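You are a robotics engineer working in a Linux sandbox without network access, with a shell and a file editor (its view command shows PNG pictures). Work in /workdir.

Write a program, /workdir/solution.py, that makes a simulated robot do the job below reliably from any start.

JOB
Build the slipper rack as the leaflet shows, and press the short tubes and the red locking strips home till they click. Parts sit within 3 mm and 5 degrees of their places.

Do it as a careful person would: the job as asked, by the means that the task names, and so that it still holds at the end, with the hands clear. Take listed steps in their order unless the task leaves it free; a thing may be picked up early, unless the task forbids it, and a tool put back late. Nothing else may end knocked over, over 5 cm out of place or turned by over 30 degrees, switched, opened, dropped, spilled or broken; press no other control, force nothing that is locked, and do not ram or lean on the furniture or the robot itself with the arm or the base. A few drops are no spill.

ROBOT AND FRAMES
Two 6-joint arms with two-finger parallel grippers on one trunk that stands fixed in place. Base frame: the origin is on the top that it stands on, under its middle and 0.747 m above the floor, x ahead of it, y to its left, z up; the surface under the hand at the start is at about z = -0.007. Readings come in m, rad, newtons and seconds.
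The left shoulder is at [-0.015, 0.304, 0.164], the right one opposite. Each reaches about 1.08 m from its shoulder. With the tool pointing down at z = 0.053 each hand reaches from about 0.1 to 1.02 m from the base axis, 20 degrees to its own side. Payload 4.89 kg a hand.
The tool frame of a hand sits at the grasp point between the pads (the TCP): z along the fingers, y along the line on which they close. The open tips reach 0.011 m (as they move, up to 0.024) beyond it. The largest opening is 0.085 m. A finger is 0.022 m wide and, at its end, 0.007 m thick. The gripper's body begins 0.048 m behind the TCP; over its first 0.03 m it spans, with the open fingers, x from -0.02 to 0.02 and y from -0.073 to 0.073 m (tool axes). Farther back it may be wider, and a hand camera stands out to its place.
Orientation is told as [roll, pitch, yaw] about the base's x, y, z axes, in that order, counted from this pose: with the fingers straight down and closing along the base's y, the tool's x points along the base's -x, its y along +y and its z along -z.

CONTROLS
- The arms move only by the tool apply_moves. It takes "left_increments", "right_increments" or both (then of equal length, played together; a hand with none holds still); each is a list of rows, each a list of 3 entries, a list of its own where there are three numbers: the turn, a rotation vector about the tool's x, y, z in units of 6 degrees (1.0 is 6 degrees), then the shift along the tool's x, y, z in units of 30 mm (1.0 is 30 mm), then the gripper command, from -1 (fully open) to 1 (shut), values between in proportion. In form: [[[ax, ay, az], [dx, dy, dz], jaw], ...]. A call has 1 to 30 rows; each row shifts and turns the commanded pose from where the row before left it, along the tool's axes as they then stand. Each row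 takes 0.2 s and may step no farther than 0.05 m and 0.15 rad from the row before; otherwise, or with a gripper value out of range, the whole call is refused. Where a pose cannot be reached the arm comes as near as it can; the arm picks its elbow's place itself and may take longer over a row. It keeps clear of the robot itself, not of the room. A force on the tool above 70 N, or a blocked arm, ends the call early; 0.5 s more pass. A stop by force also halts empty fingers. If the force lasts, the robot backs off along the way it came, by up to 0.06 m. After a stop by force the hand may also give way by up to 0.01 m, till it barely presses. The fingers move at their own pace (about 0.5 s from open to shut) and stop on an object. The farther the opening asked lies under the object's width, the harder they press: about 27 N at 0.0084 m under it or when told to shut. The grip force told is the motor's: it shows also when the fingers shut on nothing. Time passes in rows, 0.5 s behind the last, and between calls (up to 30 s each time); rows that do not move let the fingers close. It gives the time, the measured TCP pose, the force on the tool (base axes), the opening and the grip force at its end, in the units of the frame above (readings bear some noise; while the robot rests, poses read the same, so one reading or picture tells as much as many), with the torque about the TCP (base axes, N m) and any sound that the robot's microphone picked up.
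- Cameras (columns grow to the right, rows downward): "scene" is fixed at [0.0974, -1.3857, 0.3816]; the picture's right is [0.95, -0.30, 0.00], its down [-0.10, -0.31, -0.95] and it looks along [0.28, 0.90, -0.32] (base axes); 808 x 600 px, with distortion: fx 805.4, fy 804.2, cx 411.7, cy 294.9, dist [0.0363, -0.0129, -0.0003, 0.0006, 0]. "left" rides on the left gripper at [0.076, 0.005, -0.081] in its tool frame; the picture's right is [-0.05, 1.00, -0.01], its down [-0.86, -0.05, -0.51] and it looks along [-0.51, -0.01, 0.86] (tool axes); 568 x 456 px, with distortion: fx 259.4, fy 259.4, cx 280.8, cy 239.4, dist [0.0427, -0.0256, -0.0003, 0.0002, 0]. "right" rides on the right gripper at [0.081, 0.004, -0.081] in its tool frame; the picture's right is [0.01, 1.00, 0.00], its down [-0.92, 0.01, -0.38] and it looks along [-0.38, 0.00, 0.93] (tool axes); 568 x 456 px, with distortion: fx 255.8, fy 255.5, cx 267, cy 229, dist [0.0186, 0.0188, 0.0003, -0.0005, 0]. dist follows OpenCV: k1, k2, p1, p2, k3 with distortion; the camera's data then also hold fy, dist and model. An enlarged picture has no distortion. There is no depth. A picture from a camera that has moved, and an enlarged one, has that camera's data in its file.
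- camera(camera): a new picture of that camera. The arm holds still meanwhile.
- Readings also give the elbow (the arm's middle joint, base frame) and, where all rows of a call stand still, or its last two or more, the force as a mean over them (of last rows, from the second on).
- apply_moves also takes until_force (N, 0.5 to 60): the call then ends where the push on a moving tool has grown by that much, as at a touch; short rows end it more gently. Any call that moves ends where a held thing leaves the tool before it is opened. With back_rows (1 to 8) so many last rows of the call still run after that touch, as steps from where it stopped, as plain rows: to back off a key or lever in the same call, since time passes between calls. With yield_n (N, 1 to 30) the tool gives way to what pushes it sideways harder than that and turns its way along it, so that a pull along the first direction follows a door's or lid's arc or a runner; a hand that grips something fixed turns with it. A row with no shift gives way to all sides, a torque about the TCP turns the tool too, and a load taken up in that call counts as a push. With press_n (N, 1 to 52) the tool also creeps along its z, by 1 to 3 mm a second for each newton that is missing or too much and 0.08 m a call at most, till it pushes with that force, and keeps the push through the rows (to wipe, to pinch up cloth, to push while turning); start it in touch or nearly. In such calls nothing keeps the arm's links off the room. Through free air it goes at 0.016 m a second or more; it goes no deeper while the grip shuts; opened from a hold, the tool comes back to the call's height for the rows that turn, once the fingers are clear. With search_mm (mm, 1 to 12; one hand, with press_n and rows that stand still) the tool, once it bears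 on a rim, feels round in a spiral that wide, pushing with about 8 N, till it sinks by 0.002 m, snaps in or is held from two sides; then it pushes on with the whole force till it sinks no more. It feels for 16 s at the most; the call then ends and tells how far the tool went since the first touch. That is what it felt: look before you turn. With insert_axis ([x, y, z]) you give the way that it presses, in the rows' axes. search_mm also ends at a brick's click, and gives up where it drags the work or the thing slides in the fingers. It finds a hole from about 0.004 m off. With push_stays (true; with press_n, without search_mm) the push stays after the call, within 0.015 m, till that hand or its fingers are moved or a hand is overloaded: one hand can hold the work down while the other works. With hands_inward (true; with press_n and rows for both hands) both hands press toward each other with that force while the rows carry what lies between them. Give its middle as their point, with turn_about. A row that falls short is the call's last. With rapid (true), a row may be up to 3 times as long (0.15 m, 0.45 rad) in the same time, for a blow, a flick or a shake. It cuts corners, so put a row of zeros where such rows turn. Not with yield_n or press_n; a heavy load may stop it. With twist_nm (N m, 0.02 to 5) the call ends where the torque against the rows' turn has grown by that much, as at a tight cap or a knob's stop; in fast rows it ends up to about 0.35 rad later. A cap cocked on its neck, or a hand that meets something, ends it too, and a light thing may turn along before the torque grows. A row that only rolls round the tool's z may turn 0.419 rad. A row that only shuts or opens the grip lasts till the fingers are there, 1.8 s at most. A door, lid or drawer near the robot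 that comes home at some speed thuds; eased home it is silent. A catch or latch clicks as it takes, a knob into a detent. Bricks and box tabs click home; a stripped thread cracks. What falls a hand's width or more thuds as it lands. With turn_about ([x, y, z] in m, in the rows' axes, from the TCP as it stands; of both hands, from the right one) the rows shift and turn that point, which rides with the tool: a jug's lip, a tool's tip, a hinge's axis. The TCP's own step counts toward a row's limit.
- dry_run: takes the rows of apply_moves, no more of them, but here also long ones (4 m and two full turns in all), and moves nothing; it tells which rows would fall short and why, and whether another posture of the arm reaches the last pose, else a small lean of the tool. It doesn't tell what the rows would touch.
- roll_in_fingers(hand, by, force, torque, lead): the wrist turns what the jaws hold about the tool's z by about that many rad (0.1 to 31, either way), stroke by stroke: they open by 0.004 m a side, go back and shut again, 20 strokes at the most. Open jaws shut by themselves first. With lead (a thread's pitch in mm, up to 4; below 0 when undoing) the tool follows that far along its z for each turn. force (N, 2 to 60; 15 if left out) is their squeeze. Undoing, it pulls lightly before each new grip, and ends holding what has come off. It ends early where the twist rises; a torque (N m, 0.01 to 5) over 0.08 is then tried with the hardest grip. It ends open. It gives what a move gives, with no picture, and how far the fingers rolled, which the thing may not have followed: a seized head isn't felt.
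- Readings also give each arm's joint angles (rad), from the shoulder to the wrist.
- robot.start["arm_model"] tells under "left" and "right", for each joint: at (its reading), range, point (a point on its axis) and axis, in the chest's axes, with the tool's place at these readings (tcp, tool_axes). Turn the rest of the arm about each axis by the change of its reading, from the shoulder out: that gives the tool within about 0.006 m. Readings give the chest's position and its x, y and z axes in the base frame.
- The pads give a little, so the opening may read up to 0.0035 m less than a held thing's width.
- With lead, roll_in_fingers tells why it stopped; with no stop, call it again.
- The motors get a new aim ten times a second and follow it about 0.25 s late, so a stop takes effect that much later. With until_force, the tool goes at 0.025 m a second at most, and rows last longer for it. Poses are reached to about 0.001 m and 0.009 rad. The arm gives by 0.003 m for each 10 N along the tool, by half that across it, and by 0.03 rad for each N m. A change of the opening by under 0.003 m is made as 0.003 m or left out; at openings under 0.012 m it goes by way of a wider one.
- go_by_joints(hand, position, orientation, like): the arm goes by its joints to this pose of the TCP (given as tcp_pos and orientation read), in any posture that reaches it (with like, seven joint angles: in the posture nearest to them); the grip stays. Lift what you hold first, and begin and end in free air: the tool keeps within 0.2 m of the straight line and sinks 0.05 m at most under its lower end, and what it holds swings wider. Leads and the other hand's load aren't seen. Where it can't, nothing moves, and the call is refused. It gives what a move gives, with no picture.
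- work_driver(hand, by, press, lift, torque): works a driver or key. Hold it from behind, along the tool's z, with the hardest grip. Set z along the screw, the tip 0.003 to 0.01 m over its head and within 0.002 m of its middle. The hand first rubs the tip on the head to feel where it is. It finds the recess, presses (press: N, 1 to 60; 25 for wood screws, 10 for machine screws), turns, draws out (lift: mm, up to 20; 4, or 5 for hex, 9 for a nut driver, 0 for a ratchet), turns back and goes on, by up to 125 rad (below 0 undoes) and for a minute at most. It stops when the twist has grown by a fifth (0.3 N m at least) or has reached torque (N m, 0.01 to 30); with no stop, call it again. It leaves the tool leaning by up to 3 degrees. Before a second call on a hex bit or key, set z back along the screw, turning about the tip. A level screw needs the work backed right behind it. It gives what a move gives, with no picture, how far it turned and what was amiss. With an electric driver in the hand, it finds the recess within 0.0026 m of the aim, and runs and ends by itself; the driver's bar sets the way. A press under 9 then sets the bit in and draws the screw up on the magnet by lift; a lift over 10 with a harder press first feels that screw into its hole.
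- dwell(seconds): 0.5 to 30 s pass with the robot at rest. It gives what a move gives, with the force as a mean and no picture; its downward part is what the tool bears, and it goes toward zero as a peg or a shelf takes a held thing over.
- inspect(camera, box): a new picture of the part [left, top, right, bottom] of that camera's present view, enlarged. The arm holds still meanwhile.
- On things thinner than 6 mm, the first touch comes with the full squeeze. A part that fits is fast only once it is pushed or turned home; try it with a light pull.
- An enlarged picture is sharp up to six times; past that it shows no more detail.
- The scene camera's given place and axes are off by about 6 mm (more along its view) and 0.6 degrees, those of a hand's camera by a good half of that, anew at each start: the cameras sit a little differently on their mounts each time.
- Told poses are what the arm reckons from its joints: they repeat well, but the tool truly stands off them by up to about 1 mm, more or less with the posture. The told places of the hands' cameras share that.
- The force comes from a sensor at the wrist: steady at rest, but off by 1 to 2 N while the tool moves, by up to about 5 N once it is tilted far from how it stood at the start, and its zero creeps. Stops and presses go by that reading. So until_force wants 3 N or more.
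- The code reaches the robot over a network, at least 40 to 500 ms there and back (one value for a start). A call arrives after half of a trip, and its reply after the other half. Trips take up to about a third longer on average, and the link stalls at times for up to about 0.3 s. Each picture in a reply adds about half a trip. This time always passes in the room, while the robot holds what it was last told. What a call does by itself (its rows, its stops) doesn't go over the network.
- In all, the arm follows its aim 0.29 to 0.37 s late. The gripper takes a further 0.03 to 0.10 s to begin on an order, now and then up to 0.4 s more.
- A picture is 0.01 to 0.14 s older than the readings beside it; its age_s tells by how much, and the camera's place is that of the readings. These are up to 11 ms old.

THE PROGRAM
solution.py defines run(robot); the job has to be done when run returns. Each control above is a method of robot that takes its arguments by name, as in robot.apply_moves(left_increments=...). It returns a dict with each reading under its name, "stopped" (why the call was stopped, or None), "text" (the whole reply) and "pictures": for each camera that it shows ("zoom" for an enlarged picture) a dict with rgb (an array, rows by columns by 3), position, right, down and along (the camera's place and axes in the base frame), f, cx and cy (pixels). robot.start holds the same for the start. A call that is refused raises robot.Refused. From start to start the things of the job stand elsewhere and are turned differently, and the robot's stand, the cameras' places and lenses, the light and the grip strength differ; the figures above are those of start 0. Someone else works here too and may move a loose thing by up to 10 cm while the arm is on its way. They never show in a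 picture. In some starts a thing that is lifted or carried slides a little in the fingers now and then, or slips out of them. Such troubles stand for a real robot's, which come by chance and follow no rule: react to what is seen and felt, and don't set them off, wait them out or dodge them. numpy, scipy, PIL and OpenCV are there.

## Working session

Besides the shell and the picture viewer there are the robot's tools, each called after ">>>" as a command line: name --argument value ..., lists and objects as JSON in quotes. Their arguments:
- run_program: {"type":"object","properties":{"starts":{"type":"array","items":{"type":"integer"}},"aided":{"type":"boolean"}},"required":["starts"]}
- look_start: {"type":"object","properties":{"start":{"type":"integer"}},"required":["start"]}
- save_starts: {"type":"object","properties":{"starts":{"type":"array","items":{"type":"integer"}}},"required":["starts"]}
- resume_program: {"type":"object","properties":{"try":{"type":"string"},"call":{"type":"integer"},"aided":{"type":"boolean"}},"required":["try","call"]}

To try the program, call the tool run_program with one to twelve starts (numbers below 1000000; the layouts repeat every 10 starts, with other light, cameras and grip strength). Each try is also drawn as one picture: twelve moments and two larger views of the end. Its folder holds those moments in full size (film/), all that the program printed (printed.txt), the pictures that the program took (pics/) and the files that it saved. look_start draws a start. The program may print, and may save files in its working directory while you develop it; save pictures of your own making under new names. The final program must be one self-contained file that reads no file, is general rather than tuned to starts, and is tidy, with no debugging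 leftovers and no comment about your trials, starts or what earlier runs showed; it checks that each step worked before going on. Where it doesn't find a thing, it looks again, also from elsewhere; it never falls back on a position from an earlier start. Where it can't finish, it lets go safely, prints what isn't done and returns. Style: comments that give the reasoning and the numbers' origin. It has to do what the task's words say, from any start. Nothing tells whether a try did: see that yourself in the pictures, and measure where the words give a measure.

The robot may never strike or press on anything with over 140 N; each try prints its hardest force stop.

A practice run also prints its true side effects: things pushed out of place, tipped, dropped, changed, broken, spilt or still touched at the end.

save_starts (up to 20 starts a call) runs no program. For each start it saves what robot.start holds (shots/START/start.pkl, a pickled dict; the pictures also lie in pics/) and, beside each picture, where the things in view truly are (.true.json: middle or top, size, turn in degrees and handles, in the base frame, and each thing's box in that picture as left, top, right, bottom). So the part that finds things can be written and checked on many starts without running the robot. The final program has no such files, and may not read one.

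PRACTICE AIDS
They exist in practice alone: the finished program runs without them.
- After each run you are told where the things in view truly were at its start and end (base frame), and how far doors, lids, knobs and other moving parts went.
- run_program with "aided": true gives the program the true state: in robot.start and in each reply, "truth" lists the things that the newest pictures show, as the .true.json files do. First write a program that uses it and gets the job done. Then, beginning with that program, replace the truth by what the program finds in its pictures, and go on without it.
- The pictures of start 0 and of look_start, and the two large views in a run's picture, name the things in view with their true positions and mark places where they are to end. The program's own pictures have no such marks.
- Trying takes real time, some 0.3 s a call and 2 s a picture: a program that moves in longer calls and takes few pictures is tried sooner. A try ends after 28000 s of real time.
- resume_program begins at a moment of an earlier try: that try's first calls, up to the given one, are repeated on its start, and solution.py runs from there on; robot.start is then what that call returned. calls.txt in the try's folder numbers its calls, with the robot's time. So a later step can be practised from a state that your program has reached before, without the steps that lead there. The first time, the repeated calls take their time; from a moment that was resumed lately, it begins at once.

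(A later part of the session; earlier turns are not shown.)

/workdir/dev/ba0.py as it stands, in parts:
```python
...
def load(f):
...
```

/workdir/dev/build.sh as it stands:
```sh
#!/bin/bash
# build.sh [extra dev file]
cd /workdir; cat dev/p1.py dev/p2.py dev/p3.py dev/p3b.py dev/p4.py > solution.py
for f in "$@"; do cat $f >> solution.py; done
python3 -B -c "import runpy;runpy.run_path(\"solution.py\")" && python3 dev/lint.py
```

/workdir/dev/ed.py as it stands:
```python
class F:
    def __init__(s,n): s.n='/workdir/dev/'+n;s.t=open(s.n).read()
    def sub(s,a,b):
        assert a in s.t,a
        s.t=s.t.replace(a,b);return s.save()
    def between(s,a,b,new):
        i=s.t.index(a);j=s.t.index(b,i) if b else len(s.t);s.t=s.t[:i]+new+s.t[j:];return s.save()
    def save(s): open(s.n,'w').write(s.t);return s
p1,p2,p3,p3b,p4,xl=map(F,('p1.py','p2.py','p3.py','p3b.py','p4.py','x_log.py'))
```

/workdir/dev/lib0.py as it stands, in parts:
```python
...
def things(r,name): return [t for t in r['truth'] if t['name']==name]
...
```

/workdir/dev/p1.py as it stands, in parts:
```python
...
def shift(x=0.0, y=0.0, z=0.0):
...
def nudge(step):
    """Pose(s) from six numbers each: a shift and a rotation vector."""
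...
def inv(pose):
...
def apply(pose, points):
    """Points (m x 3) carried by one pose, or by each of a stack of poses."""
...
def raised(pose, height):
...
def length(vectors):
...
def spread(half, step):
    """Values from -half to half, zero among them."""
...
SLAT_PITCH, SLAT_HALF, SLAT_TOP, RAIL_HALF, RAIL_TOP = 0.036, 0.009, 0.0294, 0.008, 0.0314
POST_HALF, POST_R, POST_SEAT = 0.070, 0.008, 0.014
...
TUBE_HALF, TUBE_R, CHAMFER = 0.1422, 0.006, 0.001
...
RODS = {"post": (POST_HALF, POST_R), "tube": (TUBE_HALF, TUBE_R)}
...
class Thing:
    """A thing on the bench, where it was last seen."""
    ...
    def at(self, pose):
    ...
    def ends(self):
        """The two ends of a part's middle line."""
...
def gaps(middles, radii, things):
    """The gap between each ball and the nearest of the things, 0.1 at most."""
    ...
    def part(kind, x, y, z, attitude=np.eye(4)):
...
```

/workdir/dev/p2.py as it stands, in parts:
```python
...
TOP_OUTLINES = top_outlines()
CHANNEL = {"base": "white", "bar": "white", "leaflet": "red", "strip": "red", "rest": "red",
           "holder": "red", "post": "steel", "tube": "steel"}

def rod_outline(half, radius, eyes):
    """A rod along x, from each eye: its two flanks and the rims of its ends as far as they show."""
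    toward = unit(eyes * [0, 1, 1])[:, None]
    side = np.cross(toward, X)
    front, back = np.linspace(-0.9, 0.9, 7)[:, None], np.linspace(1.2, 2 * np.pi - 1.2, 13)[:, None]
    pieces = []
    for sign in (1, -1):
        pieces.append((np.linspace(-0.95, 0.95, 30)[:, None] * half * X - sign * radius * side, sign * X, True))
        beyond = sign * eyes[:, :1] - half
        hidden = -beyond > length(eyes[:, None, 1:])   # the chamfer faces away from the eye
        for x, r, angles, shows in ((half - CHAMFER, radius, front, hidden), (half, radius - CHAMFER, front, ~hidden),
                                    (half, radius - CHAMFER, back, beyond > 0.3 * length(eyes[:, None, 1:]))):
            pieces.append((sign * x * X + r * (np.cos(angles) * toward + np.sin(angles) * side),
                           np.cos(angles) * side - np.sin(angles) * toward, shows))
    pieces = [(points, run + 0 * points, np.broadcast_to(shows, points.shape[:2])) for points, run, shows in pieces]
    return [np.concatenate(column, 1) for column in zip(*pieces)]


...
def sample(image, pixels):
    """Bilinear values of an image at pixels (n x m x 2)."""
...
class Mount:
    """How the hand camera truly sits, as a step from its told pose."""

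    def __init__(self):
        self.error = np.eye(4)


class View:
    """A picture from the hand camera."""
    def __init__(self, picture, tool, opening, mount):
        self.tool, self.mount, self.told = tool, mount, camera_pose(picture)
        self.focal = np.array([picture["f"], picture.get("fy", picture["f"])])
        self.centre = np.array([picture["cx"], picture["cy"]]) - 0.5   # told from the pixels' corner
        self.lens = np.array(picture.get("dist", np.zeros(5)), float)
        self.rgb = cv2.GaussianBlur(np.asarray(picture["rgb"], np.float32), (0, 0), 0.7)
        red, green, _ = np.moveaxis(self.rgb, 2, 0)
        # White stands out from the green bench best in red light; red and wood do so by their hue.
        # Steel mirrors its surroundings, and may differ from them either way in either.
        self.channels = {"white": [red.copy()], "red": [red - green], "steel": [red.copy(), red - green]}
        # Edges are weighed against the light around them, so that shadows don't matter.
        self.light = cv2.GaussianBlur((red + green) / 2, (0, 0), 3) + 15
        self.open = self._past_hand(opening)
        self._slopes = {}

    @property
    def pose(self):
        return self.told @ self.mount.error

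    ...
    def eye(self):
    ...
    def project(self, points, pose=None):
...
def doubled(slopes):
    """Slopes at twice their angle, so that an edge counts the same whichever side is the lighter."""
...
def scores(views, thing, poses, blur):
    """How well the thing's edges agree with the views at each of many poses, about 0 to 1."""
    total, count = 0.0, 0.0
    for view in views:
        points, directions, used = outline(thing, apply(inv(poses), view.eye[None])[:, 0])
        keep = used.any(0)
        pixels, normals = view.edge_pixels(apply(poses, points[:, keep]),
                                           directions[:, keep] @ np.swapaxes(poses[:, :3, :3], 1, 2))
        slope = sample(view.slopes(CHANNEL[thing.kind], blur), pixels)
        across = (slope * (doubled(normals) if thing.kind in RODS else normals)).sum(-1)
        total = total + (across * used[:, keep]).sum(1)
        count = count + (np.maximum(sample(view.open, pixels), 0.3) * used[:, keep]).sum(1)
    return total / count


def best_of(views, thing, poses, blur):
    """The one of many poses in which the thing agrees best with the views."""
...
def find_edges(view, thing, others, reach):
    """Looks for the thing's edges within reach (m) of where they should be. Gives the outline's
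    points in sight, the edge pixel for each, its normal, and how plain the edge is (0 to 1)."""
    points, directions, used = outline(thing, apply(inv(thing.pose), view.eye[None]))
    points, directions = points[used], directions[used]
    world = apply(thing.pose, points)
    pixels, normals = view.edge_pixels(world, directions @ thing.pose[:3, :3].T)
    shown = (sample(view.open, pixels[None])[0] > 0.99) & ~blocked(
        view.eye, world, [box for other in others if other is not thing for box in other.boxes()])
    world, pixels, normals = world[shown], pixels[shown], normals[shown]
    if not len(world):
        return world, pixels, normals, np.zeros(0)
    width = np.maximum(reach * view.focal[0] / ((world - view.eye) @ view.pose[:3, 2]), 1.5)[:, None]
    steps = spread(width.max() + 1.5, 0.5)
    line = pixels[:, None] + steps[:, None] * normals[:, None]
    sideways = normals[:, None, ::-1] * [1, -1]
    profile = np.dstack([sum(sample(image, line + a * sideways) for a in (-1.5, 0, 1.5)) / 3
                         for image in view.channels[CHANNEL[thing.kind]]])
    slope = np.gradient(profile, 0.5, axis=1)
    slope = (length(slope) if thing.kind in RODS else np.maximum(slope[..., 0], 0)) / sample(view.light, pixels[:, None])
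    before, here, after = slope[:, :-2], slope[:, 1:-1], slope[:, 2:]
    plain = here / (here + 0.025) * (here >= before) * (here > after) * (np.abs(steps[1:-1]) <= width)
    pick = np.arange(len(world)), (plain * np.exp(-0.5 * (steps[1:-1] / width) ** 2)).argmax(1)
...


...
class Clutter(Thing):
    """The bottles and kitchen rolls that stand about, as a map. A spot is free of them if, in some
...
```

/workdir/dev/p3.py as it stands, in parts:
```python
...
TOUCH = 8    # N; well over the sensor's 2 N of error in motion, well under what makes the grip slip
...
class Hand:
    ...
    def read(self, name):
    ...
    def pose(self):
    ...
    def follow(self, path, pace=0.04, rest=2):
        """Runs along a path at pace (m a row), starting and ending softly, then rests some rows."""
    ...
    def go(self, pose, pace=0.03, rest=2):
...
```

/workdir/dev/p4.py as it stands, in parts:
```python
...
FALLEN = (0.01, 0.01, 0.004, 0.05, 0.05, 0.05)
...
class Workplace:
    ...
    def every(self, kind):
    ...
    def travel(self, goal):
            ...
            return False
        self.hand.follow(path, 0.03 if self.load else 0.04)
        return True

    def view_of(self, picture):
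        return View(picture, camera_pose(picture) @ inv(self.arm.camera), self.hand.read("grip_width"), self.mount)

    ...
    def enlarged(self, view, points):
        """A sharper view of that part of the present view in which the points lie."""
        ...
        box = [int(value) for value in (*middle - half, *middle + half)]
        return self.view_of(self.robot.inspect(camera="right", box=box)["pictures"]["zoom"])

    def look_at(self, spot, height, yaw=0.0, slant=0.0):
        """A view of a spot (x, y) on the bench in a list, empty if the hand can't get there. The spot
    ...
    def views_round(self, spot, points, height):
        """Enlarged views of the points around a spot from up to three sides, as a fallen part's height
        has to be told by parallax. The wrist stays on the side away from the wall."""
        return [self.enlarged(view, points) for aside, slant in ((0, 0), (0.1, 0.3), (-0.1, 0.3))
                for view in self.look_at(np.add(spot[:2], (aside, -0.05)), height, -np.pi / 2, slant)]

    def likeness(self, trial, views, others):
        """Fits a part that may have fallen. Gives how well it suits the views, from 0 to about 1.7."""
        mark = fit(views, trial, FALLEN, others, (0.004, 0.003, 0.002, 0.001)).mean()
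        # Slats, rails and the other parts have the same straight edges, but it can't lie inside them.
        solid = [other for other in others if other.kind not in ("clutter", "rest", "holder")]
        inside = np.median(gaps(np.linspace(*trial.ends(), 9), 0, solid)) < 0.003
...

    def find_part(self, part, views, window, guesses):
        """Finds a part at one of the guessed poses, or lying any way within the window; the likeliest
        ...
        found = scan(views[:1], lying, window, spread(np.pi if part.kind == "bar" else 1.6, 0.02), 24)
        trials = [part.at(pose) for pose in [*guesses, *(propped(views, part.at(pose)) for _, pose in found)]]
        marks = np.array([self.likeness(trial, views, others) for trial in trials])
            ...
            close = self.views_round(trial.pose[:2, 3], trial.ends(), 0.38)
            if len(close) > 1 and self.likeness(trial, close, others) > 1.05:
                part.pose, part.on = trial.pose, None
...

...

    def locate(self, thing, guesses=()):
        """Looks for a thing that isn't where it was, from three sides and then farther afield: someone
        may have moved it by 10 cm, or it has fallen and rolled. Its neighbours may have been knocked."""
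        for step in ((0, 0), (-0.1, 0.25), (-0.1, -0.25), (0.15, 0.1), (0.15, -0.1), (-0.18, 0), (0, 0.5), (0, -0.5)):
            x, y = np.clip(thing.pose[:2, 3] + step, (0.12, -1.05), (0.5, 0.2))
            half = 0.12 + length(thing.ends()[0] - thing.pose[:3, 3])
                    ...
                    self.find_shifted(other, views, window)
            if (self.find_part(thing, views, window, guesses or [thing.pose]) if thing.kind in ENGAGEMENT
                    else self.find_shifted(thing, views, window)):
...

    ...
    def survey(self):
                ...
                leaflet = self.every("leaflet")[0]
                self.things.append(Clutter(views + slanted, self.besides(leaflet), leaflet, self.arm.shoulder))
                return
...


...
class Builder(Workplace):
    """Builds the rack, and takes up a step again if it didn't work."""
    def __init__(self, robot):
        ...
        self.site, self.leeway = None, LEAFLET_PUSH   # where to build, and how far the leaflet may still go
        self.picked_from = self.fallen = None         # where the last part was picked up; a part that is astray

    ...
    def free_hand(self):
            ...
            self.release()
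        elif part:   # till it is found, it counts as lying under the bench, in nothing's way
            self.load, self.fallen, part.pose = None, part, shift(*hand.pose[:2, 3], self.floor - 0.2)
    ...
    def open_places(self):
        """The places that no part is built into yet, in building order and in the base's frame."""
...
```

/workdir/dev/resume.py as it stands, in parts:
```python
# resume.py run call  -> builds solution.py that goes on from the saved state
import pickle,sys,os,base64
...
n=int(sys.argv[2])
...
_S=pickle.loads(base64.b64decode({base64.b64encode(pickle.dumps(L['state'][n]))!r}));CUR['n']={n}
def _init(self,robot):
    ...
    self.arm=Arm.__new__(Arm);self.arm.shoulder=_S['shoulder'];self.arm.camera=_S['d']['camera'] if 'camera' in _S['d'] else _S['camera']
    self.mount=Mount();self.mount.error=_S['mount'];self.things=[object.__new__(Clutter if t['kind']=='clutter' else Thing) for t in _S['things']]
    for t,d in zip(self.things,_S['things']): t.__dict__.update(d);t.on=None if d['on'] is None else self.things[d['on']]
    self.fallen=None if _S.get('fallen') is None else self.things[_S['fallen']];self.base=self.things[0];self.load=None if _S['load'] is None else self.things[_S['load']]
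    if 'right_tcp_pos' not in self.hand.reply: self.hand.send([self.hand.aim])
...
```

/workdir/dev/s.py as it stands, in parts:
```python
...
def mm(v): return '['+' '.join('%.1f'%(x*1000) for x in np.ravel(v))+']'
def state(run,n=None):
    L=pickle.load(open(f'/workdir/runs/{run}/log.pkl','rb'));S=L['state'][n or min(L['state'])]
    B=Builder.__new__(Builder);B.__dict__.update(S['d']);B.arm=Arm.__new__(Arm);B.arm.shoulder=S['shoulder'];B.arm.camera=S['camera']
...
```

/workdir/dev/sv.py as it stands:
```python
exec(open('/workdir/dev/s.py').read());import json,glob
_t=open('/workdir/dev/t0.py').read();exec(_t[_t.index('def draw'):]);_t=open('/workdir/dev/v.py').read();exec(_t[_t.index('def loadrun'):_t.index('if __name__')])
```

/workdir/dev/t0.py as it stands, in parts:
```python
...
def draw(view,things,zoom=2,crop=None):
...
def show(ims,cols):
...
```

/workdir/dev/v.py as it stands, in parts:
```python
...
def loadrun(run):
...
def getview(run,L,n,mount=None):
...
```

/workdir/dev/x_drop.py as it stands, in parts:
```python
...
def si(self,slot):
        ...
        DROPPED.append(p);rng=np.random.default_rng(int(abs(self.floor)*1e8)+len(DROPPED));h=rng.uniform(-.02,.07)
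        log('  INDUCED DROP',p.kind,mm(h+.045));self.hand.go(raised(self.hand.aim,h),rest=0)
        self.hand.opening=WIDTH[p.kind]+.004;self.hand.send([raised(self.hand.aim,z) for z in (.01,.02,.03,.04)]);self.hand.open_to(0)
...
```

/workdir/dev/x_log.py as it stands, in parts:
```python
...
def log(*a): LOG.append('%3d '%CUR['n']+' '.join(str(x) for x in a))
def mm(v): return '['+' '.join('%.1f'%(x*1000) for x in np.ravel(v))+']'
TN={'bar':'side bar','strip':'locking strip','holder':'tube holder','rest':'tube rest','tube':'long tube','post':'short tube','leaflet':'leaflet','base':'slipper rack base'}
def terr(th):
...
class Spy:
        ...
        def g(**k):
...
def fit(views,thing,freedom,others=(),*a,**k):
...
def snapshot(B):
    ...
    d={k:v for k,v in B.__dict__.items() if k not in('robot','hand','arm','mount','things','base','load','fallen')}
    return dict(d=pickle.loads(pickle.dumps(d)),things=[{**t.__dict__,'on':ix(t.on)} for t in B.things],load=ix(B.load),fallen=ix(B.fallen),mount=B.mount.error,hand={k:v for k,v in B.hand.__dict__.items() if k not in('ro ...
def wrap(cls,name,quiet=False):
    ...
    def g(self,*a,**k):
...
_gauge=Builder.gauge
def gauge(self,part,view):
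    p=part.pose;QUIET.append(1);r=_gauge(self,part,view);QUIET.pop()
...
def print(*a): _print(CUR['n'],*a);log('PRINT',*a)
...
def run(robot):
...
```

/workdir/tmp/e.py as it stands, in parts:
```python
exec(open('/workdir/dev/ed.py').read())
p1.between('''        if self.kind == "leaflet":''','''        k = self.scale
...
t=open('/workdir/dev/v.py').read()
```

```bash
cd /workdir; python3 - <<'E'
exec(open('dev/ed.py').read())
p2.between('CHANNEL = {','def rod_outline','''

def channel_of(thing):
    """The channel of a view in which the thing's edges show best."""
    if thing.kind in RODS:   # lying down there, it mirrors the ceiling only
        return "grey" if abs(thing.pose[2, 0]) < 0.7 and thing.pose[2, 3] < 0.1 else "steel"
    return "white" if thing.kind in ("base", "bar") else "red"


''')
p2.sub('''        for x, r, angles, shows in ((half - CHAMFER, radius, front, hidden), (half, radius - CHAMFER, front, ~hidden),
                                    (half, radius - CHAMFER, back, beyond > 0.3 * length(eyes[:, None, 1:]))):
            pieces.append((sign * x * X + r * (np.cos(angles) * toward + np.sin(angles) * side),
                           np.cos(angles) * side - np.sin(angles) * toward, shows))''','''        face_shows = beyond > 0.3 * length(eyes[:, None, 1:])
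        for x, r, angles, way, shows in ((half - CHAMFER, radius, front, sign, hidden),
                                         (half, radius - CHAMFER, front, sign, ~hidden),
                                         (half, radius - CHAMFER, back, -sign, face_shows)):
            pieces.append((sign * x * X + r * (np.cos(angles) * toward + np.sin(angles) * side),
                           way * (np.cos(angles) * side - np.sin(angles) * toward), shows))''')
p2.sub("CHANNEL[thing.kind]","channel_of(thing)")
p2.sub("(doubled(normals) if thing.kind in RODS else normals)",'(doubled(normals) if channel_of(thing) == "steel" else normals)')
p2.sub("doubled(normals) if thing.kind in RODS else normals)","normals)")
p2.sub('''    slope = np.gradient(profile, 0.5, axis=1)
    slope = (length(slope) if thing.kind in RODS else np.maximum(slope[..., 0], 0)) / sample(view.light, pixels[:, None])
''','''    slope = np.gradient(profile, 0.5, axis=1) / sample(view.light, pixels[:, None])[..., None]
    slope = length(slope) if channel_of(thing) == "steel" else np.maximum(slope[..., 0], 0)
''')
p2.sub('''    """How the hand camera truly sits, as a step from its told pose."""

    def __init__(self):
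        self.error = np.eye(4)
''','''    """What has been learnt about the hand camera."""

    def __init__(self):
        self.error = np.eye(4)   # how it truly sits, as a step from its told pose
        self.cast = 0.0          # the tint that it gives to white and grey things
''')
p2.between('''        # White stands out''','''        self.open =''','''        # Edges are weighed against the light around them, so that shadows don't matter.
        self.light = cv2.GaussianBlur((red + green) / 2, (0, 0), 3) + 15
        self.tint = np.log((red + 1) / (green + 1))   # 0.13 to 0.23 under the cast on the bench, as far over it on wood
        # White stands out from the green bench best in red light; red and wood do so by their hue.
        # Steel mirrors its surroundings, and may differ from them either way in either.
        self.channels = {"white": [red.copy()], "red": [red - green], "steel": [red.copy(), red - green],
                         "grey": [0.3 * self.light * np.exp(-((self.tint - mount.cast) / 0.09) ** 2)]}
''')
p4.sub('''                self.things.append(Clutter(''','''                slats = apply(self.base.pose, np.array([(i * SLAT_PITCH, 0, SLAT_TOP) for i in range(-2, 3)]) * k)
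                self.mount.cast = float(np.median([sample(view.tint, view.project(slats[None])) for view in slanted]))
                self.things.append(Clutter(''')
p4.sub("(0.5, 0.2))","(0.5, 0.08))   # short of wall and left hand")
p4.sub('''        self.hand.follow(path, 0.03 if self.load else 0.04)
''','''        self.hand.follow(path, 0.03 if self.load else 0.04)
        if length(self.hand.read("wrist_force")) > 2 * TOUCH:   # it leans on something that wasn't seen
            self.hand.follow(path[::-1], 0.03)
            return False
''')
p4.sub("FALLEN, others, (0.004, 0.003, 0.002, 0.001))","FALLEN, others, reaches)")
p4.sub('''        mark = fit(views, trial, FALLEN''','''        reaches = (0.008, 0.005, 0.003, 0.002, 0.001)[2 * (channel_of(trial) == "steel"):]   # gleams mislead from afar
        mark = fit(views, trial, FALLEN''')
p4.sub('''        trials = [part.at(pose) for pose in [*guesses,''','''        if part.kind == "post":   # it may lean in its hole
            foot = shift(POST_HALF * part.scale)
            leans = inv(foot) @ nudge([(0, 0, 0, 0, *lean) for lean in itertools.product(spread(0.22, 0.02), repeat=2)]) @ foot
            guesses = [best_of(views, part.at(pose), pose @ leans, 1.0) for pose in guesses]
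        trials = [part.at(pose) for pose in [*guesses,''')
xl.sub("mount=B.mount.error,hand","mount=B.mount.error,cast=B.mount.cast,hand")
F('resume.py').sub("self.mount.error=_S['mount'];","self.mount.error=_S['mount'];self.mount.cast=_S.get('cast',.03);")
s=F('s.py');s.sub("S=L['state'][n or min(L['state'])]","S=n if isinstance(n,dict) else L['state'][n or min(L['state'])]")
F('v.py').sub("    v=View(","    m.cast=list(L['state'].values())[0].get('cast',.035)\n    v=View(")
E
dev/build.sh dev/x_log.py; cat > dev/t7.py <<'E'
# t7.py run n.. : wide stage of find_part offline
exec(open('/workdir/dev/sv.py').read())
TN={'bar':'side bar','strip':'locking strip','tube':'long tube','post':'short tube'}
def one(run,f):
    L=loadrun(run);B=state(run,f['state']);V=[getview(run,L,n) for n in f['n']];part=B.things[f['part']];M=[];t0=time.time()
    def lk(t,v,o): r=Builder.likeness(B,t,v,o);M.append((r,t));return r
    B.likeness=lk;B.views_round=lambda *a:[];B.find_part(part,V,f['window'],f['guesses'])
    T=[t for t in f['truth'] if t['name']==TN[part.kind]]
    def e(t): 
        d=min([t.pose[:3,3]-q['centre'] for q in T],key=length,default=np.ones(3));return '*'+mm(d)+'%.0f'%np.degrees(np.arccos(abs(t.pose[2,0]))) if length(d)<.025 else mm(t.pose[:3,3].round(2))
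    print(run[-2:],f['n'][0],part.kind,' | '.join('%.2f %s'%(r,e(t)) for r,t in sorted(M,key=lambda m:-m[0])[:3]).replace('.0 ',' '),'%.0fs'%(time.time()-t0),flush=True)
from multiprocessing import Pool
Pool(2).starmap(one,[(r,f) for r in sys.argv[2:] for f in loadrun(r)['finds'] if f['state']['things'][f['part']]['kind'] in sys.argv[1]],1)
E
export OMP_NUM_THREADS=1 OPENBLAS_NUM_THREADS=1; python3 dev/t7.py post,tube 020_start38 020_start42
```

```text
NO ATTR {'TOP', 'CELL', 'append'}
lines 1462 long [96, 150, 500, 666, 821, 1099, 1142, 1311]
38 122 post 1.08 *[3.8 9.8 -0.5]1 | 0.90 [100 -730 -10.0] | 0.84 [30 -510 0.0] 3s
38 65 post 1.48 *[-0.1 0.2 0.1]0 | 0.91 [100 -730 -10.0] | 0.89 [30 -510 0.0] 3s
38 170 post 0.79 [90 -510 -0.0] | 0.65 [150 -440 0.0] | 0.58 [440 -530 80.0] 2s
38 214 post 0.69 [80 -780 -0.0] | 0.69 [160 -780 -0.0] | 0.66 [230 -860 10.0] 3s
38 262 post 1.43 *[0.2 0.1 1.4]9 | 0.75 [150 -440 0.0] | 0.65 [450 -550 80.0] 3s
38 310 post 1.24 *[-0 -0.1 0.7]9 | 0.90 [180 -740 -0.0] | 0.73 [450 -550 80.0] 3s
38 358 post 0.97 *[-0 -0 0.4]9 | 0.90 [110 -730 -10.0] | 0.82 [-40 -440 0.0] 3s
38 406 post 0.68 [270 -100 -0.0] | 0.62 [360 -200 0.0] | 0.58 [300 -180 10.0] 3s
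38 441 post 1.42 *[-0.3 1.1 0.7]0 | 0.98 [130 -740 -10.0] | 0.85 [240 -680 -0.0] 3s
38 496 post 1.46 *[-0.4 0.9 0.1]0 | 0.94 [120 -730 -10.0] | 0.84 [90 -510 0.0] 3s
42 62 post 1.33 *[-0.5 0.7 0.7]1 | 0.93 [230 -620 10.0] | 0.63 [270 -650 10.0] 2s
42 117 post 1.34 *[0 0.6 0.4]0 | 0.98 [260 -620 10.0] | 0.95 [230 -650 10.0] 3s
42 168 post 1.27 *[-0 1.4 0.3]0 | 1.00 [230 -650 10.0] | 0.94 [230 -620 10.0] 3s
42 221 post 1.43 *[-0.2 0.3 0.1]0 | 0.98 [270 -650 20.0] | 0.97 [270 -620 10.0] 3s
42 407 tube 0.63 [430 -440 160.0] | 0.59 [320 -170 10.0] | 0.56 [340 -210 10.0] 3s
42 463 tube 0.74 [320 -170 10.0] | 0.63 [510 -150 10.0] | 0.61 *[-2.1 -9.2 -16.0]90 2s
42 522 tube 0.98 [480 -230 10.0] | 0.79 [320 -180 10.0] | 0.60 [430 -270 -0.0] 3s
42 576 tube 0.83 [320 -180 10.0] | 0.64 [340 -190 -0.0] | 0.62 [510 -160 10.0] 2s
42 624 tube 0.86 [320 170 20.0] | 0.73 [400 -60 -0.0] | 0.53 [420 70 0.0] 3s
42 671 tube 0.66 [510 -160 10.0] | 0.63 [270 30 10.0] | 0.60 [430 -270 -0.0] 3s
42 725 tube 0.82 [320 -170 10.0] | 0.76 [480 -230 0.0] | 0.75 *[-0.3 -5.2 0.1]90 3s
42 787 tube 0.83 [480 -230 0.0] | 0.71 [450 -220 0.0] | 0.66 [320 -170 0.0] 3s
42 850 tube 0.95 [320 -170 10.0] | 0.92 [480 -220 10.0] | 0.66 [450 -220 -0.0] 2s
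```

```bash
cd /workdir; python3 - <<'E'
exec(open('dev/sv.py').read())
run='020_start42';B=state(run);k=B.base.scale
for n in list(B.L['pics'])[:9]+[406,407,410,411,414,415,575,576,587,588,591,592]:
    v=getview(run,B.L,n);out=[]
    P={'tube':np.linspace(*B.every('tube')[4].ends(),20)[1:-1],'bench':apply(B.every('rest')[0].pose,np.array([(a*.17,y,0) for a in(1,-1) for y in spread(.1,.01)]))}
    for m,p in P.items():
        c=sample(v.tint,v.project(p[None]))[sample(v.open,v.project(p[None]))>.99]
        if len(c): out.append('%s %5.2f'%(m,np.median(c)))
    print(n,*out,end=' || ')
E
```

```text
5 || 8 bench  0.03 || 11 tube  0.02 bench -0.20 || 14 tube  0.03 bench -0.14 || 17 tube  0.02 bench -0.13 || 20 tube  0.02 bench -0.14 || 23 bench -0.14 || 27 bench -0.14 || 30 tube  0.01 bench -0.14 || 406 tube  0.02 bench -0.14 || 407 tube -0.07 bench -0.25 || 410 tube  0.02 bench -0.14 || 411 tube -0.08 bench -0.24 || 414 tube  0.03 bench -0.14 || 415 tube -0.08 bench -0.24 || 575 tube  0.04 bench -0.14 || 576 tube -0.11 bench -0.25 || 587 tube  0.02 bench -0.14 || 588 tube -0.06 bench -0.25 || 591 tube  0.14 bench -0.13 || 592 tube  0.02 bench -0.25 || 
```

```bash
cd /workdir; python3 - <<'E'
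exec(open('dev/ed.py').read())
p4.sub('''        return self.view_of(self.robot.inspect(camera="right", box=box)["pictures"]["zoom"])
''','''        picture = self.robot.inspect(camera="right", box=box)["pictures"]["zoom"]
        # It comes with a colour cast of its own.
        gains = view.rgb[box[1]:box[3], box[0]:box[2]].mean((0, 1)) / np.mean(picture["rgb"], (0, 1))
        return self.view_of({**picture, "rgb": picture["rgb"] * gains})
''')
F('v.py').sub("    m.cast=","""    if 'zoom' in f:
        w=getview(run,L,list(L['pics'])[list(L['pics']).index(n)-1]);z=View(p,*L['pics'][n],m);g=np.dstack(np.meshgrid(np.arange(0,568,4),np.arange(0,456,4)))
        q=w.project(apply(z.pose,np.dstack([(g-z.centre)/z.focal,g[...,0]*0+1])));p['rgb']=np.clip(p['rgb']*(sample(w.rgb,q).mean((0,1))/p['rgb'].mean((0,1))),0,255).round().astype(np.uint8)
    m.cast=""")
E
dev/build.sh dev/x_log.py >/dev/null; export OMP_NUM_THREADS=1 OPENBLAS_NUM_THREADS=1; python3 dev/t7.py post,tube 020_start38 020_start42;  python3 dev/v.py 020_start38 3 1 -122 -126 -130
```

```text
38 122 post 1.07 *[3.9 9.9 -0.6]1 | 0.82 [30 -510 0.0] | 0.72 [170 -700 40.0] 2s
38 65 post 1.46 *[-0.1 0.2 0.1]0 | 0.89 [90 -510 0.0] | 0.72 [180 -700 40.0] 3s
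38 170 post 0.87 [290 -420 40.0] | 0.80 [90 -510 -0.0] | 0.68 [150 -440 -0.0] 2s
38 214 post 0.55 [220 -810 0.0] | 0.44 [50 -1010 -0.0] | 0.43 [150 -780 50.0] 3s
38 262 post 1.43 *[0.2 0.1 1.3]9 | 1.22 [230 -580 -0.0] | 0.74 [150 -440 0.0] 2s
38 310 post 1.24 *[-0 -0 0.7]9 | 1.14 [180 -600 0.0] | 0.99 [490 -740 50.0] 3s
38 358 post 1.00 *[-0 -0 0.3]9 | 0.85 [-30 -440 -0.0] | 0.83 [30 -510 0.0] 3s
38 406 post 1.03 [290 -60 0.0] | 0.68 [300 70 10.0] | 0.54 [350 -200 0.0] 3s
38 441 post 1.40 *[-0.3 1 0.7]0 | 0.77 [180 -700 40.0] | 0.75 [90 -510 0.0] 3s
38 496 post 1.46 *[-0.4 0.9 0.1]0 | 0.84 [150 -440 0.0] | 0.79 [180 -700 40.0] 3s
42 62 post 1.32 *[-0.5 0.7 0.7]1 | 0.65 [290 -470 30.0] | 0.62 [320 -460 30.0] 2s
42 117 post 1.34 *[0 0.6 0.4]0 | 0.85 [50 -510 0.0] | 0.85 [420 -580 80.0] 3s
42 168 post 1.28 *[0 1.5 0.4]0 | 0.92 [320 -480 30.0] | 0.84 [90 -510 -0.0] 2s
42 221 post 1.43 *[-0.3 0.4 0.1]0 | 0.61 [260 -550 80.0] | 0.52 [340 -580 40.0] 3s
42 407 tube 1.42 *[-0.2 -0.7 -2.1]90 | 1.42 *[-0.2 -0.7 -2.0]90 | 0.66 [430 -440 160.0] 3s
42 463 tube 1.36 *[-0.3 -1.1 -1.4]89 | 0.75 [370 -420 30.0] | 0.67 [430 -290 60.0] 3s
42 522 tube 1.43 *[-0.5 -1.1 -0.6]89 | 1.42 *[-0.8 -0.9 0.3]89 | 0.71 [470 -100 20.0] 3s
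42 576 tube 1.40 *[-0.3 -0.4 -0.6]89 | 1.40 *[-0.3 -0.3 -0.3]89 | 0.70 [310 -190 10.0] 3s
42 624 tube 1.39 *[-0.3 -2.5 -2.1]89 | 0.64 [480 -80 60.0] | 0.52 [300 -40 20.0] 3s
42 671 tube 1.41 *[-1.2 -0.3 0.5]89 | 1.41 *[-0.6 -0.3 -0.5]90 | 1.40 *[-0.7 -0.2 -0.3]90 3s
42 725 tube 1.42 *[-0.6 -0.2 -0.8]89 | 1.21 *[-0.1 -0 -2.1]89 | 1.21 *[-0.1 0 -1.9]89 3s
42 787 tube 1.37 *[-0.7 0.3 1.2]88 | 1.01 [390 -100 20.0] | 1.00 [480 -230 10.0] 2s
42 850 tube 1.38 *[-1.2 -0.1 -0.8]89 | 0.93 [320 -170 10.0] | 0.85 [480 -230 10.0] 3s
```

View /workdir/tmp/a.png

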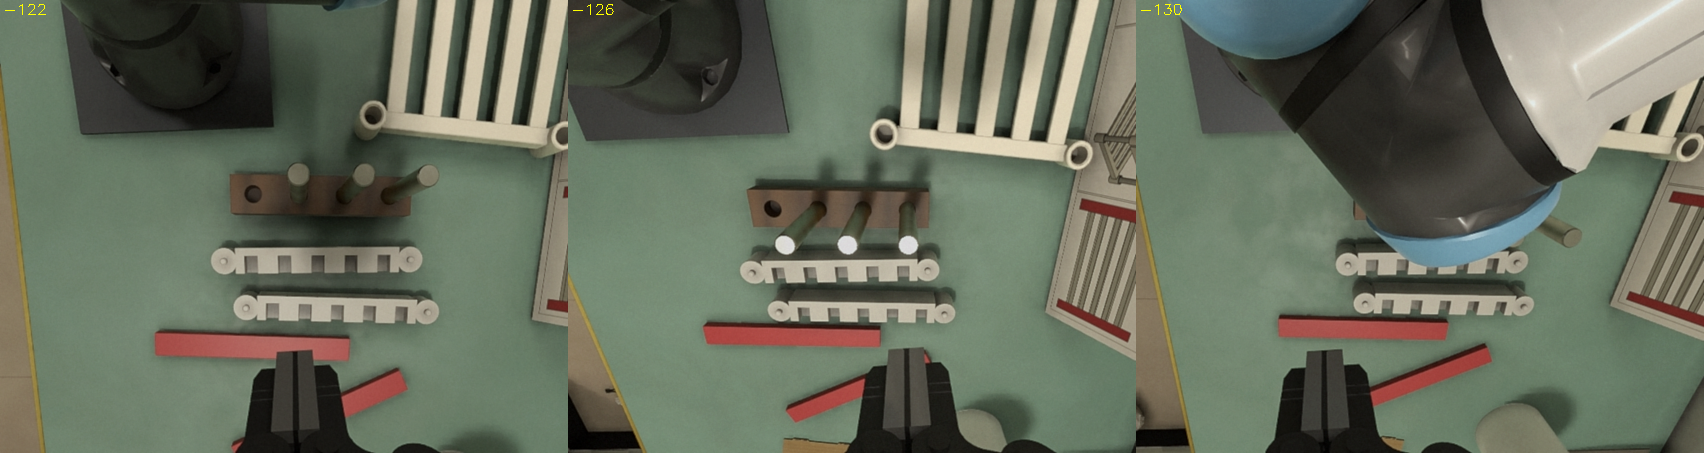

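```bash
cd /workdir; python3 - <<'E'
exec(open('dev/ed.py').read())
p4.between('''        """Enlarged views of the points around''','''    def likeness''','''        """Enlarged views of the points around a spot from up to three sides, as a fallen part's height
        has to be told by parallax. They are taken between the shoulder, which would hide it, and the wall."""
        x, y = np.clip(spot[0] - 0.05, 0.2, 0.38), spot[1] - 0.05
        return [self.enlarged(view, points) for outward, slant in ((0, 0), (0.12, 0.3), (0.12, -0.15))
                for view in self.look_at((x + outward, y), height, -np.pi / 2, slant)]

''')
p4.between('''        solid = [other for other''','''    def find_part''','''        middle = np.linspace(*trial.ends(), 9)
        inside = np.median(gaps(middle, 0, [other for other in others if other.kind != "clutter"])) < 0.003
        sunk = middle[:, 2].min() < self.floor + 0.001
        return 0 if inside or sunk else mark + scores(views, trial, trial.pose[None], 0)[0]

''')
p4.sub("close, others) > 1.05","close, others) > 1.12")
p4.sub("def locate(self, thing, guesses=()):","def locate(self, thing, spot=None, guesses=()):")
p4.sub('''        for step in ((0, 0), (-0.1, 0.25)''','''        spot = thing.pose[:2, 3] if spot is None else spot
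        for step in ((0, 0), (-0.1, 0.25)''')
p4.sub("np.clip(thing.pose[:2, 3] + step,","np.clip(spot + step,")
p4.sub("guesses or [thing.pose])","[thing.pose, *guesses])")
p4.between('''        elif part:   # till''','''    def gauge''','''        elif part:   # till it is found, the arm keeps clear of where it most likely is
            self.load, self.fallen, part.pose = None, (part, hand.pose[:2, 3]), self.picked_from
        if self.fallen:
            self.locate(*self.fallen, [self.base.pose @ self.open_places()[0].pose])
            self.fallen = None

''')
p4.sub("self.picked_from = self.fallen = None         # where the last part was picked up; a part that is astray","self.picked_from = None                       # where the last part was picked up\n        self.fallen = None                            # a part that is astray, and the spot where it fell")
xl.sub("fallen=ix(B.fallen),","fallen=B.fallen and (ix(B.fallen[0]),B.fallen[1]),")
F('resume.py').sub("self.things[_S['fallen']];","(self.things[_S['fallen'][0]],_S['fallen'][1]);")
d=F('x_drop.py');d.sub("self.hand.go(raised(self.hand.aim,h),rest=0)","a=rng.uniform(0,7);self.hand.go(shift(.02*np.cos(a),.02*np.sin(a),h)@self.hand.aim,rest=0)")
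E
dev/build.sh dev/x_log.py dev/x_drop.py
```

```text
NO ATTR {'append', 'TOP', 'CELL'}
lines 1469 long [96, 150, 500, 666, 821, 1104, 1148, 1318]
```

>>> run_program --starts '[41,44]' --aided true

```text
start 41: the program ran to its end; ended at 362 s after 298 calls; force stops 0; side effects: none; picture: runs/021_start41/film.png
truly, at the start (base frame, m): slipper rack base middle [0.367, -0.314, 0.012], turned -96.0 degrees; side bar middle [0.242, -0.589, 0.012], turned -89.0 degrees; side bar middle [0.356, -0.631, 0.012], turned -74.0 degrees; long tube middle [0.323, 0.059, 0.01], turned -168.0 degrees; long tube middle [0.331, 0.018, 0.01], turned -168.0 degrees; long tube middle [0.34, -0.023, 0.01], turned -168.0 degrees; long tube middle [0.349, -0.064, 0.01], turned -168.0 degrees; long tube middle [0.358, -0.105, 0.01], turned -168.0 degrees; short tube middle [0.214, -0.515, 0.067], turned -25.0 degrees; short tube middle [0.26, -0.513, 0.067], turned -106.0 degrees; short tube middle [0.306, -0.511, 0.067], turned 148.0 degrees; short tube middle [0.352, -0.509, 0.067], turned 58.0 degrees; locking strip middle [0.38, -0.689, -0.002], turned -83.0 degrees; locking strip middle [0.316, -0.784, -0.002], turned -69.0 degrees; brown mailer left wall top middle [0.217, -0.926, -0.007], turned to 0.0 degrees (shut 90.0, open 0.0); brown mailer left inner wall middle [0.224, -0.892, -0.007], turned to 0.0 degrees (shut 90.0, open 0.0)
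truly, at the end (base frame, m): slipper rack base middle [0.415, -0.31, 0.012], turned -94.0 degrees; side bar middle [0.242, -0.589, 0.012], turned -89.0 degrees; side bar middle [0.356, -0.631, 0.012], turned -74.0 degrees; long tube middle [0.323, 0.059, 0.01], turned -168.0 degrees; long tube middle [0.331, 0.018, 0.01], turned -168.0 degrees; long tube middle [0.34, -0.023, 0.01], turned -168.0 degrees; long tube middle [0.349, -0.064, 0.01], turned -168.0 degrees; long tube middle [0.358, -0.105, 0.01], turned -168.0 degrees; short tube middle [0.251, -0.546, 0.031], turned 16.0 degrees; short tube middle [0.261, -0.512, 0.067], turned -107.0 degrees; short tube middle [0.306, -0.511, 0.067], turned 148.0 degrees; short tube middle [0.352, -0.509, 0.067], turned 58.0 degrees; locking strip middle [0.38, -0.689, -0.002], turned -83.0 degrees; locking strip middle [0.316, -0.784, -0.002], turned -69.0 degrees; brown mailer left back ear middle [0.304, -0.985, -0.007], turned to 0.0 degrees (shut 90.0, open 0.0); brown mailer left lid wing middle [0.398, -1.018, -0.007], turned to 0.0 degrees (shut 90.0, open 0.0)
truly, parts that move: brown mailer left wall top turns from 90 (shut) to 0 (open) degrees: 0 at the start, 0 to 0 on the way, 0 at the end; brown mailer left inner wall turns from 90 (shut) to 0 (open) degrees: 0 at the start, 0 to 0 on the way, 0 at the end; brown mailer left back ear turns from 90 (shut) to 0 (open) degrees: 0 at the start, 0 to 0 on the way, 0 at the end; brown mailer back wall turns from 90 (shut) to 0 (open) degrees: -0 at the start, -0 to -0 on the way, -0 at the end; brown mailer lid turns from 90 (shut) to 0 (open) degrees: -0 at the start, -0 to -0 on the way, -0 at the end; brown mailer left lid wing turns from 90 (shut) to 0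 (open) degrees: 0 at the start, 0 to 0 on the way, 0 at the end
60 Trying again: a part slipped out of the fingers.
297 Giving up: a post was not found.
298 Not built in: post, post, post, post, bar, bar, tube, tube, tube, tube, tube, strip, strip.
298 calls 298 real 380s

start 44: the program ran to its end; ended at 161 s after 87 calls; force stops 0; side effects: none; picture: runs/021_start44/film.png
truly, at the start (base frame, m): slipper rack base middle [0.293, -0.43, 0.01], turned -85.0 degrees; side bar middle [0.244, -0.705, 0.011], turned -88.0 degrees; side bar middle [0.247, -0.75, 0.011], turned -90.0 degrees; long tube middle [0.386, -0.051, 0.008], turned 178.0 degrees; long tube middle [0.385, -0.092, 0.008], turned 178.0 degrees; long tube middle [0.384, -0.134, 0.008], turned 178.0 degrees; long tube middle [0.383, -0.173, 0.008], turned 178.0 degrees; long tube middle [0.382, -0.213, 0.008], turned 178.0 degrees; short tube middle [0.219, -0.649, 0.064], turned 130.0 degrees; short tube middle [0.264, -0.646, 0.064], turned 6.0 degrees; short tube middle [0.308, -0.644, 0.064], turned -36.0 degrees; short tube middle [0.352, -0.642, 0.064], turned -161.0 degrees; locking strip middle [0.287, -0.812, -0.003], turned -92.0 degrees; locking strip middle [0.285, -0.946, -0.003], turned -114.0 degrees; shine brush middle [0.33, 0.039, 0.014], turned 21.0 degrees; tube rest middle [0.384, -0.133, 0.0], turned -92.0 degrees
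truly, at the end (base frame, m): slipper rack base middle [0.293, -0.43, 0.01], turned -85.0 degrees; side bar middle [0.244, -0.705, 0.011], turned -88.0 degrees; side bar middle [0.247, -0.75, 0.011], turned -90.0 degrees; long tube middle [0.386, -0.051, 0.008], turned 178.0 degrees; long tube middle [0.385, -0.092, 0.008], turned 178.0 degrees; long tube middle [0.384, -0.134, 0.008], turned 178.0 degrees; long tube middle [0.383, -0.173, 0.008], turned 178.0 degrees; long tube middle [0.382, -0.213, 0.008], turned 178.0 degrees; short tube middle [0.219, -0.649, 0.064], turned 130.0 degrees; short tube middle [0.264, -0.646, 0.064], turned 6.0 degrees; short tube middle [0.308, -0.644, 0.064], turned -36.0 degrees; short tube middle [0.352, -0.642, 0.064], turned -161.0 degrees; locking strip middle [0.287, -0.812, -0.003], turned -92.0 degrees; locking strip middle [0.285, -0.946, -0.003], turned -114.0 degrees; leaflet middle [0.539, -0.533, 0.124], turned -91.0 degrees; tube holder middle [0.286, -0.645, 0.004], turned -87.0 degrees
86 Giving up: not all of the kit was found.
87 Not built in: post, post, post, post, bar, bar, tube, tube, tube, tube, tube, strip, strip.
87 calls 87 real 151s
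```

```bash
cd /workdir; grep -E "fit|stock|FAILED" runs/021_start44/log.txt | sed "s/[()',]//g" | cut -c1-260; python3 dev/v.py 021_start44 3 1 -11 -14 -17; cp tmp/a.png tmp/b.png;  python3 dev/lg.py 021_start41 55 | grep -E "INDUCED|find|close|truly|locate|FAILED" | cut -c1-170 | uniq -f1 | head -8; python3 - <<'E'
import pickle
print([f['n'] for f in pickle.load(open('runs/021_start41/log.pkl','rb'))['finds']][:1])
E
```

```text
 17   fit survey base [1.   0.81 1.  ] [4.7 3.0 0.1 -0.0 0.0 -11.7] TRUE-ERR [3.4 -2.5 2.4] 
 17   stock True [base [296.4 -432.5] holder [287.3 -648.7] rest [390.2 -135.6] bar [245.4 -706.8] bar [247.0 -752.5] strip [283.4 -951.3] strip [286.7 -815.0] leaflet [447.7 -519.8]] k 0.9681 [-6.9]
 30   fit survey base [0.71 1.   1.   0.2  0.99 0.35 0.85] [-3.9 -0.3 0.1 -0.0 0.0 1.5] TRUE-ERR [-0.5 -3.1 2.7] 
 45   fit survey base [1.   0.77 1.  ] [-4.4 -0.3 -2.5 -0.0 0.0 -10.6] TRUE-ERR [-3.3 -6.7 0.0] 
 45   stock True [base [289.7 -436.7] holder [281.0 -655.6] rest [383.2 -139.7] bar [239.1 -711.0] bar [240.6 -758.1] strip [280.4 -818.8] strip [401.3 -116.6] leaflet [440.8 -539.4]] k 0.9693 [-9.3]
 58   fit survey base [0.72 1.   1.   0.18 1.   0.34 0.8 ] [3.1 3.6 3.5 -0.0 -0.0 1.9] TRUE-ERR [-0.5 -2.8 3.7] 
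 73   fit survey base [1. 1. 1.] [0.6 8.1 1.2 -0.0 0.0 -9.7] TRUE-ERR [0.9 2.1 4.8] 
 73   stock True [base [293.9 -427.9] holder [285.2 -645.7] rest [387.2 -130.3] bar [244.3 -749.6] bar [242.8 -702.1] strip [284.2 -813.1] strip [280.9 -946.4] leaflet [444.7 -531.0]] k 0.9716 [-4.6]
 86   fit survey base [0.77 1.   1.   0.07 1.   0.36 0.77] [-1.7 -4.4 0.7 -0.0 -0.0 1.9] TRUE-ERR [-0.4 -2.4 5.6] 
 57 INDUCED DROP post [84.3]
 72 truly [('[251.0 -546.0 31.0]', 85)]
108 find post False 0.98 [251.3 -546.4 29.3] | 0.83 [87.4 -507.0 -0.9] | 0.80 [210.2 -518.0 66.8] | 0.58 [89.8 -451.0 7.2]
108 close 76 0.73 [0.42 0.39 0.47] [251.2 -546.0 29.9] E [0.2 -0.0 -1.1] tilt 85
108 close 88 0.80 [0.49 0.48 0.61] [87.6 -507.6 1.0] E [-163.4 38.4 -30.0] tilt 85
108 close 100 0.55 [0.64 0.22 0.6] [209.9 -517.9 66.6] E [-51.1 -5.9 -0.4]
120 truly [('[251.0 -546.0 31.0]', 85)]
132 find post False 0.78 [152.8 -425.0 4.6] | 0.59 [505.2 -176.4 75.5] | 0.41 [-21.5 -390.9 30.5] | 0.39 [-24.5 -325.2 23.9]
[[64, 68, 72]]Traceback (most recent call last):
  File "/workdir/dev/v.py", line 17, in <module>
    v=getview(run,L,abs(n));im=draw(v,[Thing(f['kind'],f['after'],f['k']) for f in L['fits'] if n in f['n']],float(sys.argv[3]));cv2.putText(im,str(n),(3,14),0,.5,(0,255,255));ims.append(im)
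  File "/workdir/dev/v.py", line 11, in getview
    m.cast=list(L['state'].values())[0].get('cast',.035)
           ~~~~~~~~~~~~~~~~~~~~~~~~~^^^
IndexError: list index out of range
```

```bash
cd /workdir; sed -i "s/list(L\['state'\].values())\[0\]/(list(L['state'].values())+[{}])[0]/" dev/v.py; python3 - <<'E'
exec(open('dev/sv.py').read())
ims=[]
run='021_start44';L=loadrun(run);f=[f for f in L['fits'] if len(f['n'])==7][0]
for n in (20,23,27):
    v=getview(run,L,n,f['mount']);ims.append(draw(v,[Thing('base',f['after'],f['k'])],2,560)[50:510])
run='021_start41';L=loadrun(run)
for n in (76,80,84):
    v=getview(run,L,n);ims.append(draw(v,[Thing(f['kind'],f['after'],f['k']) for f in L['fits'] if n in f['n']],1))
show(ims,3)
E
```

```text
(no output)
```

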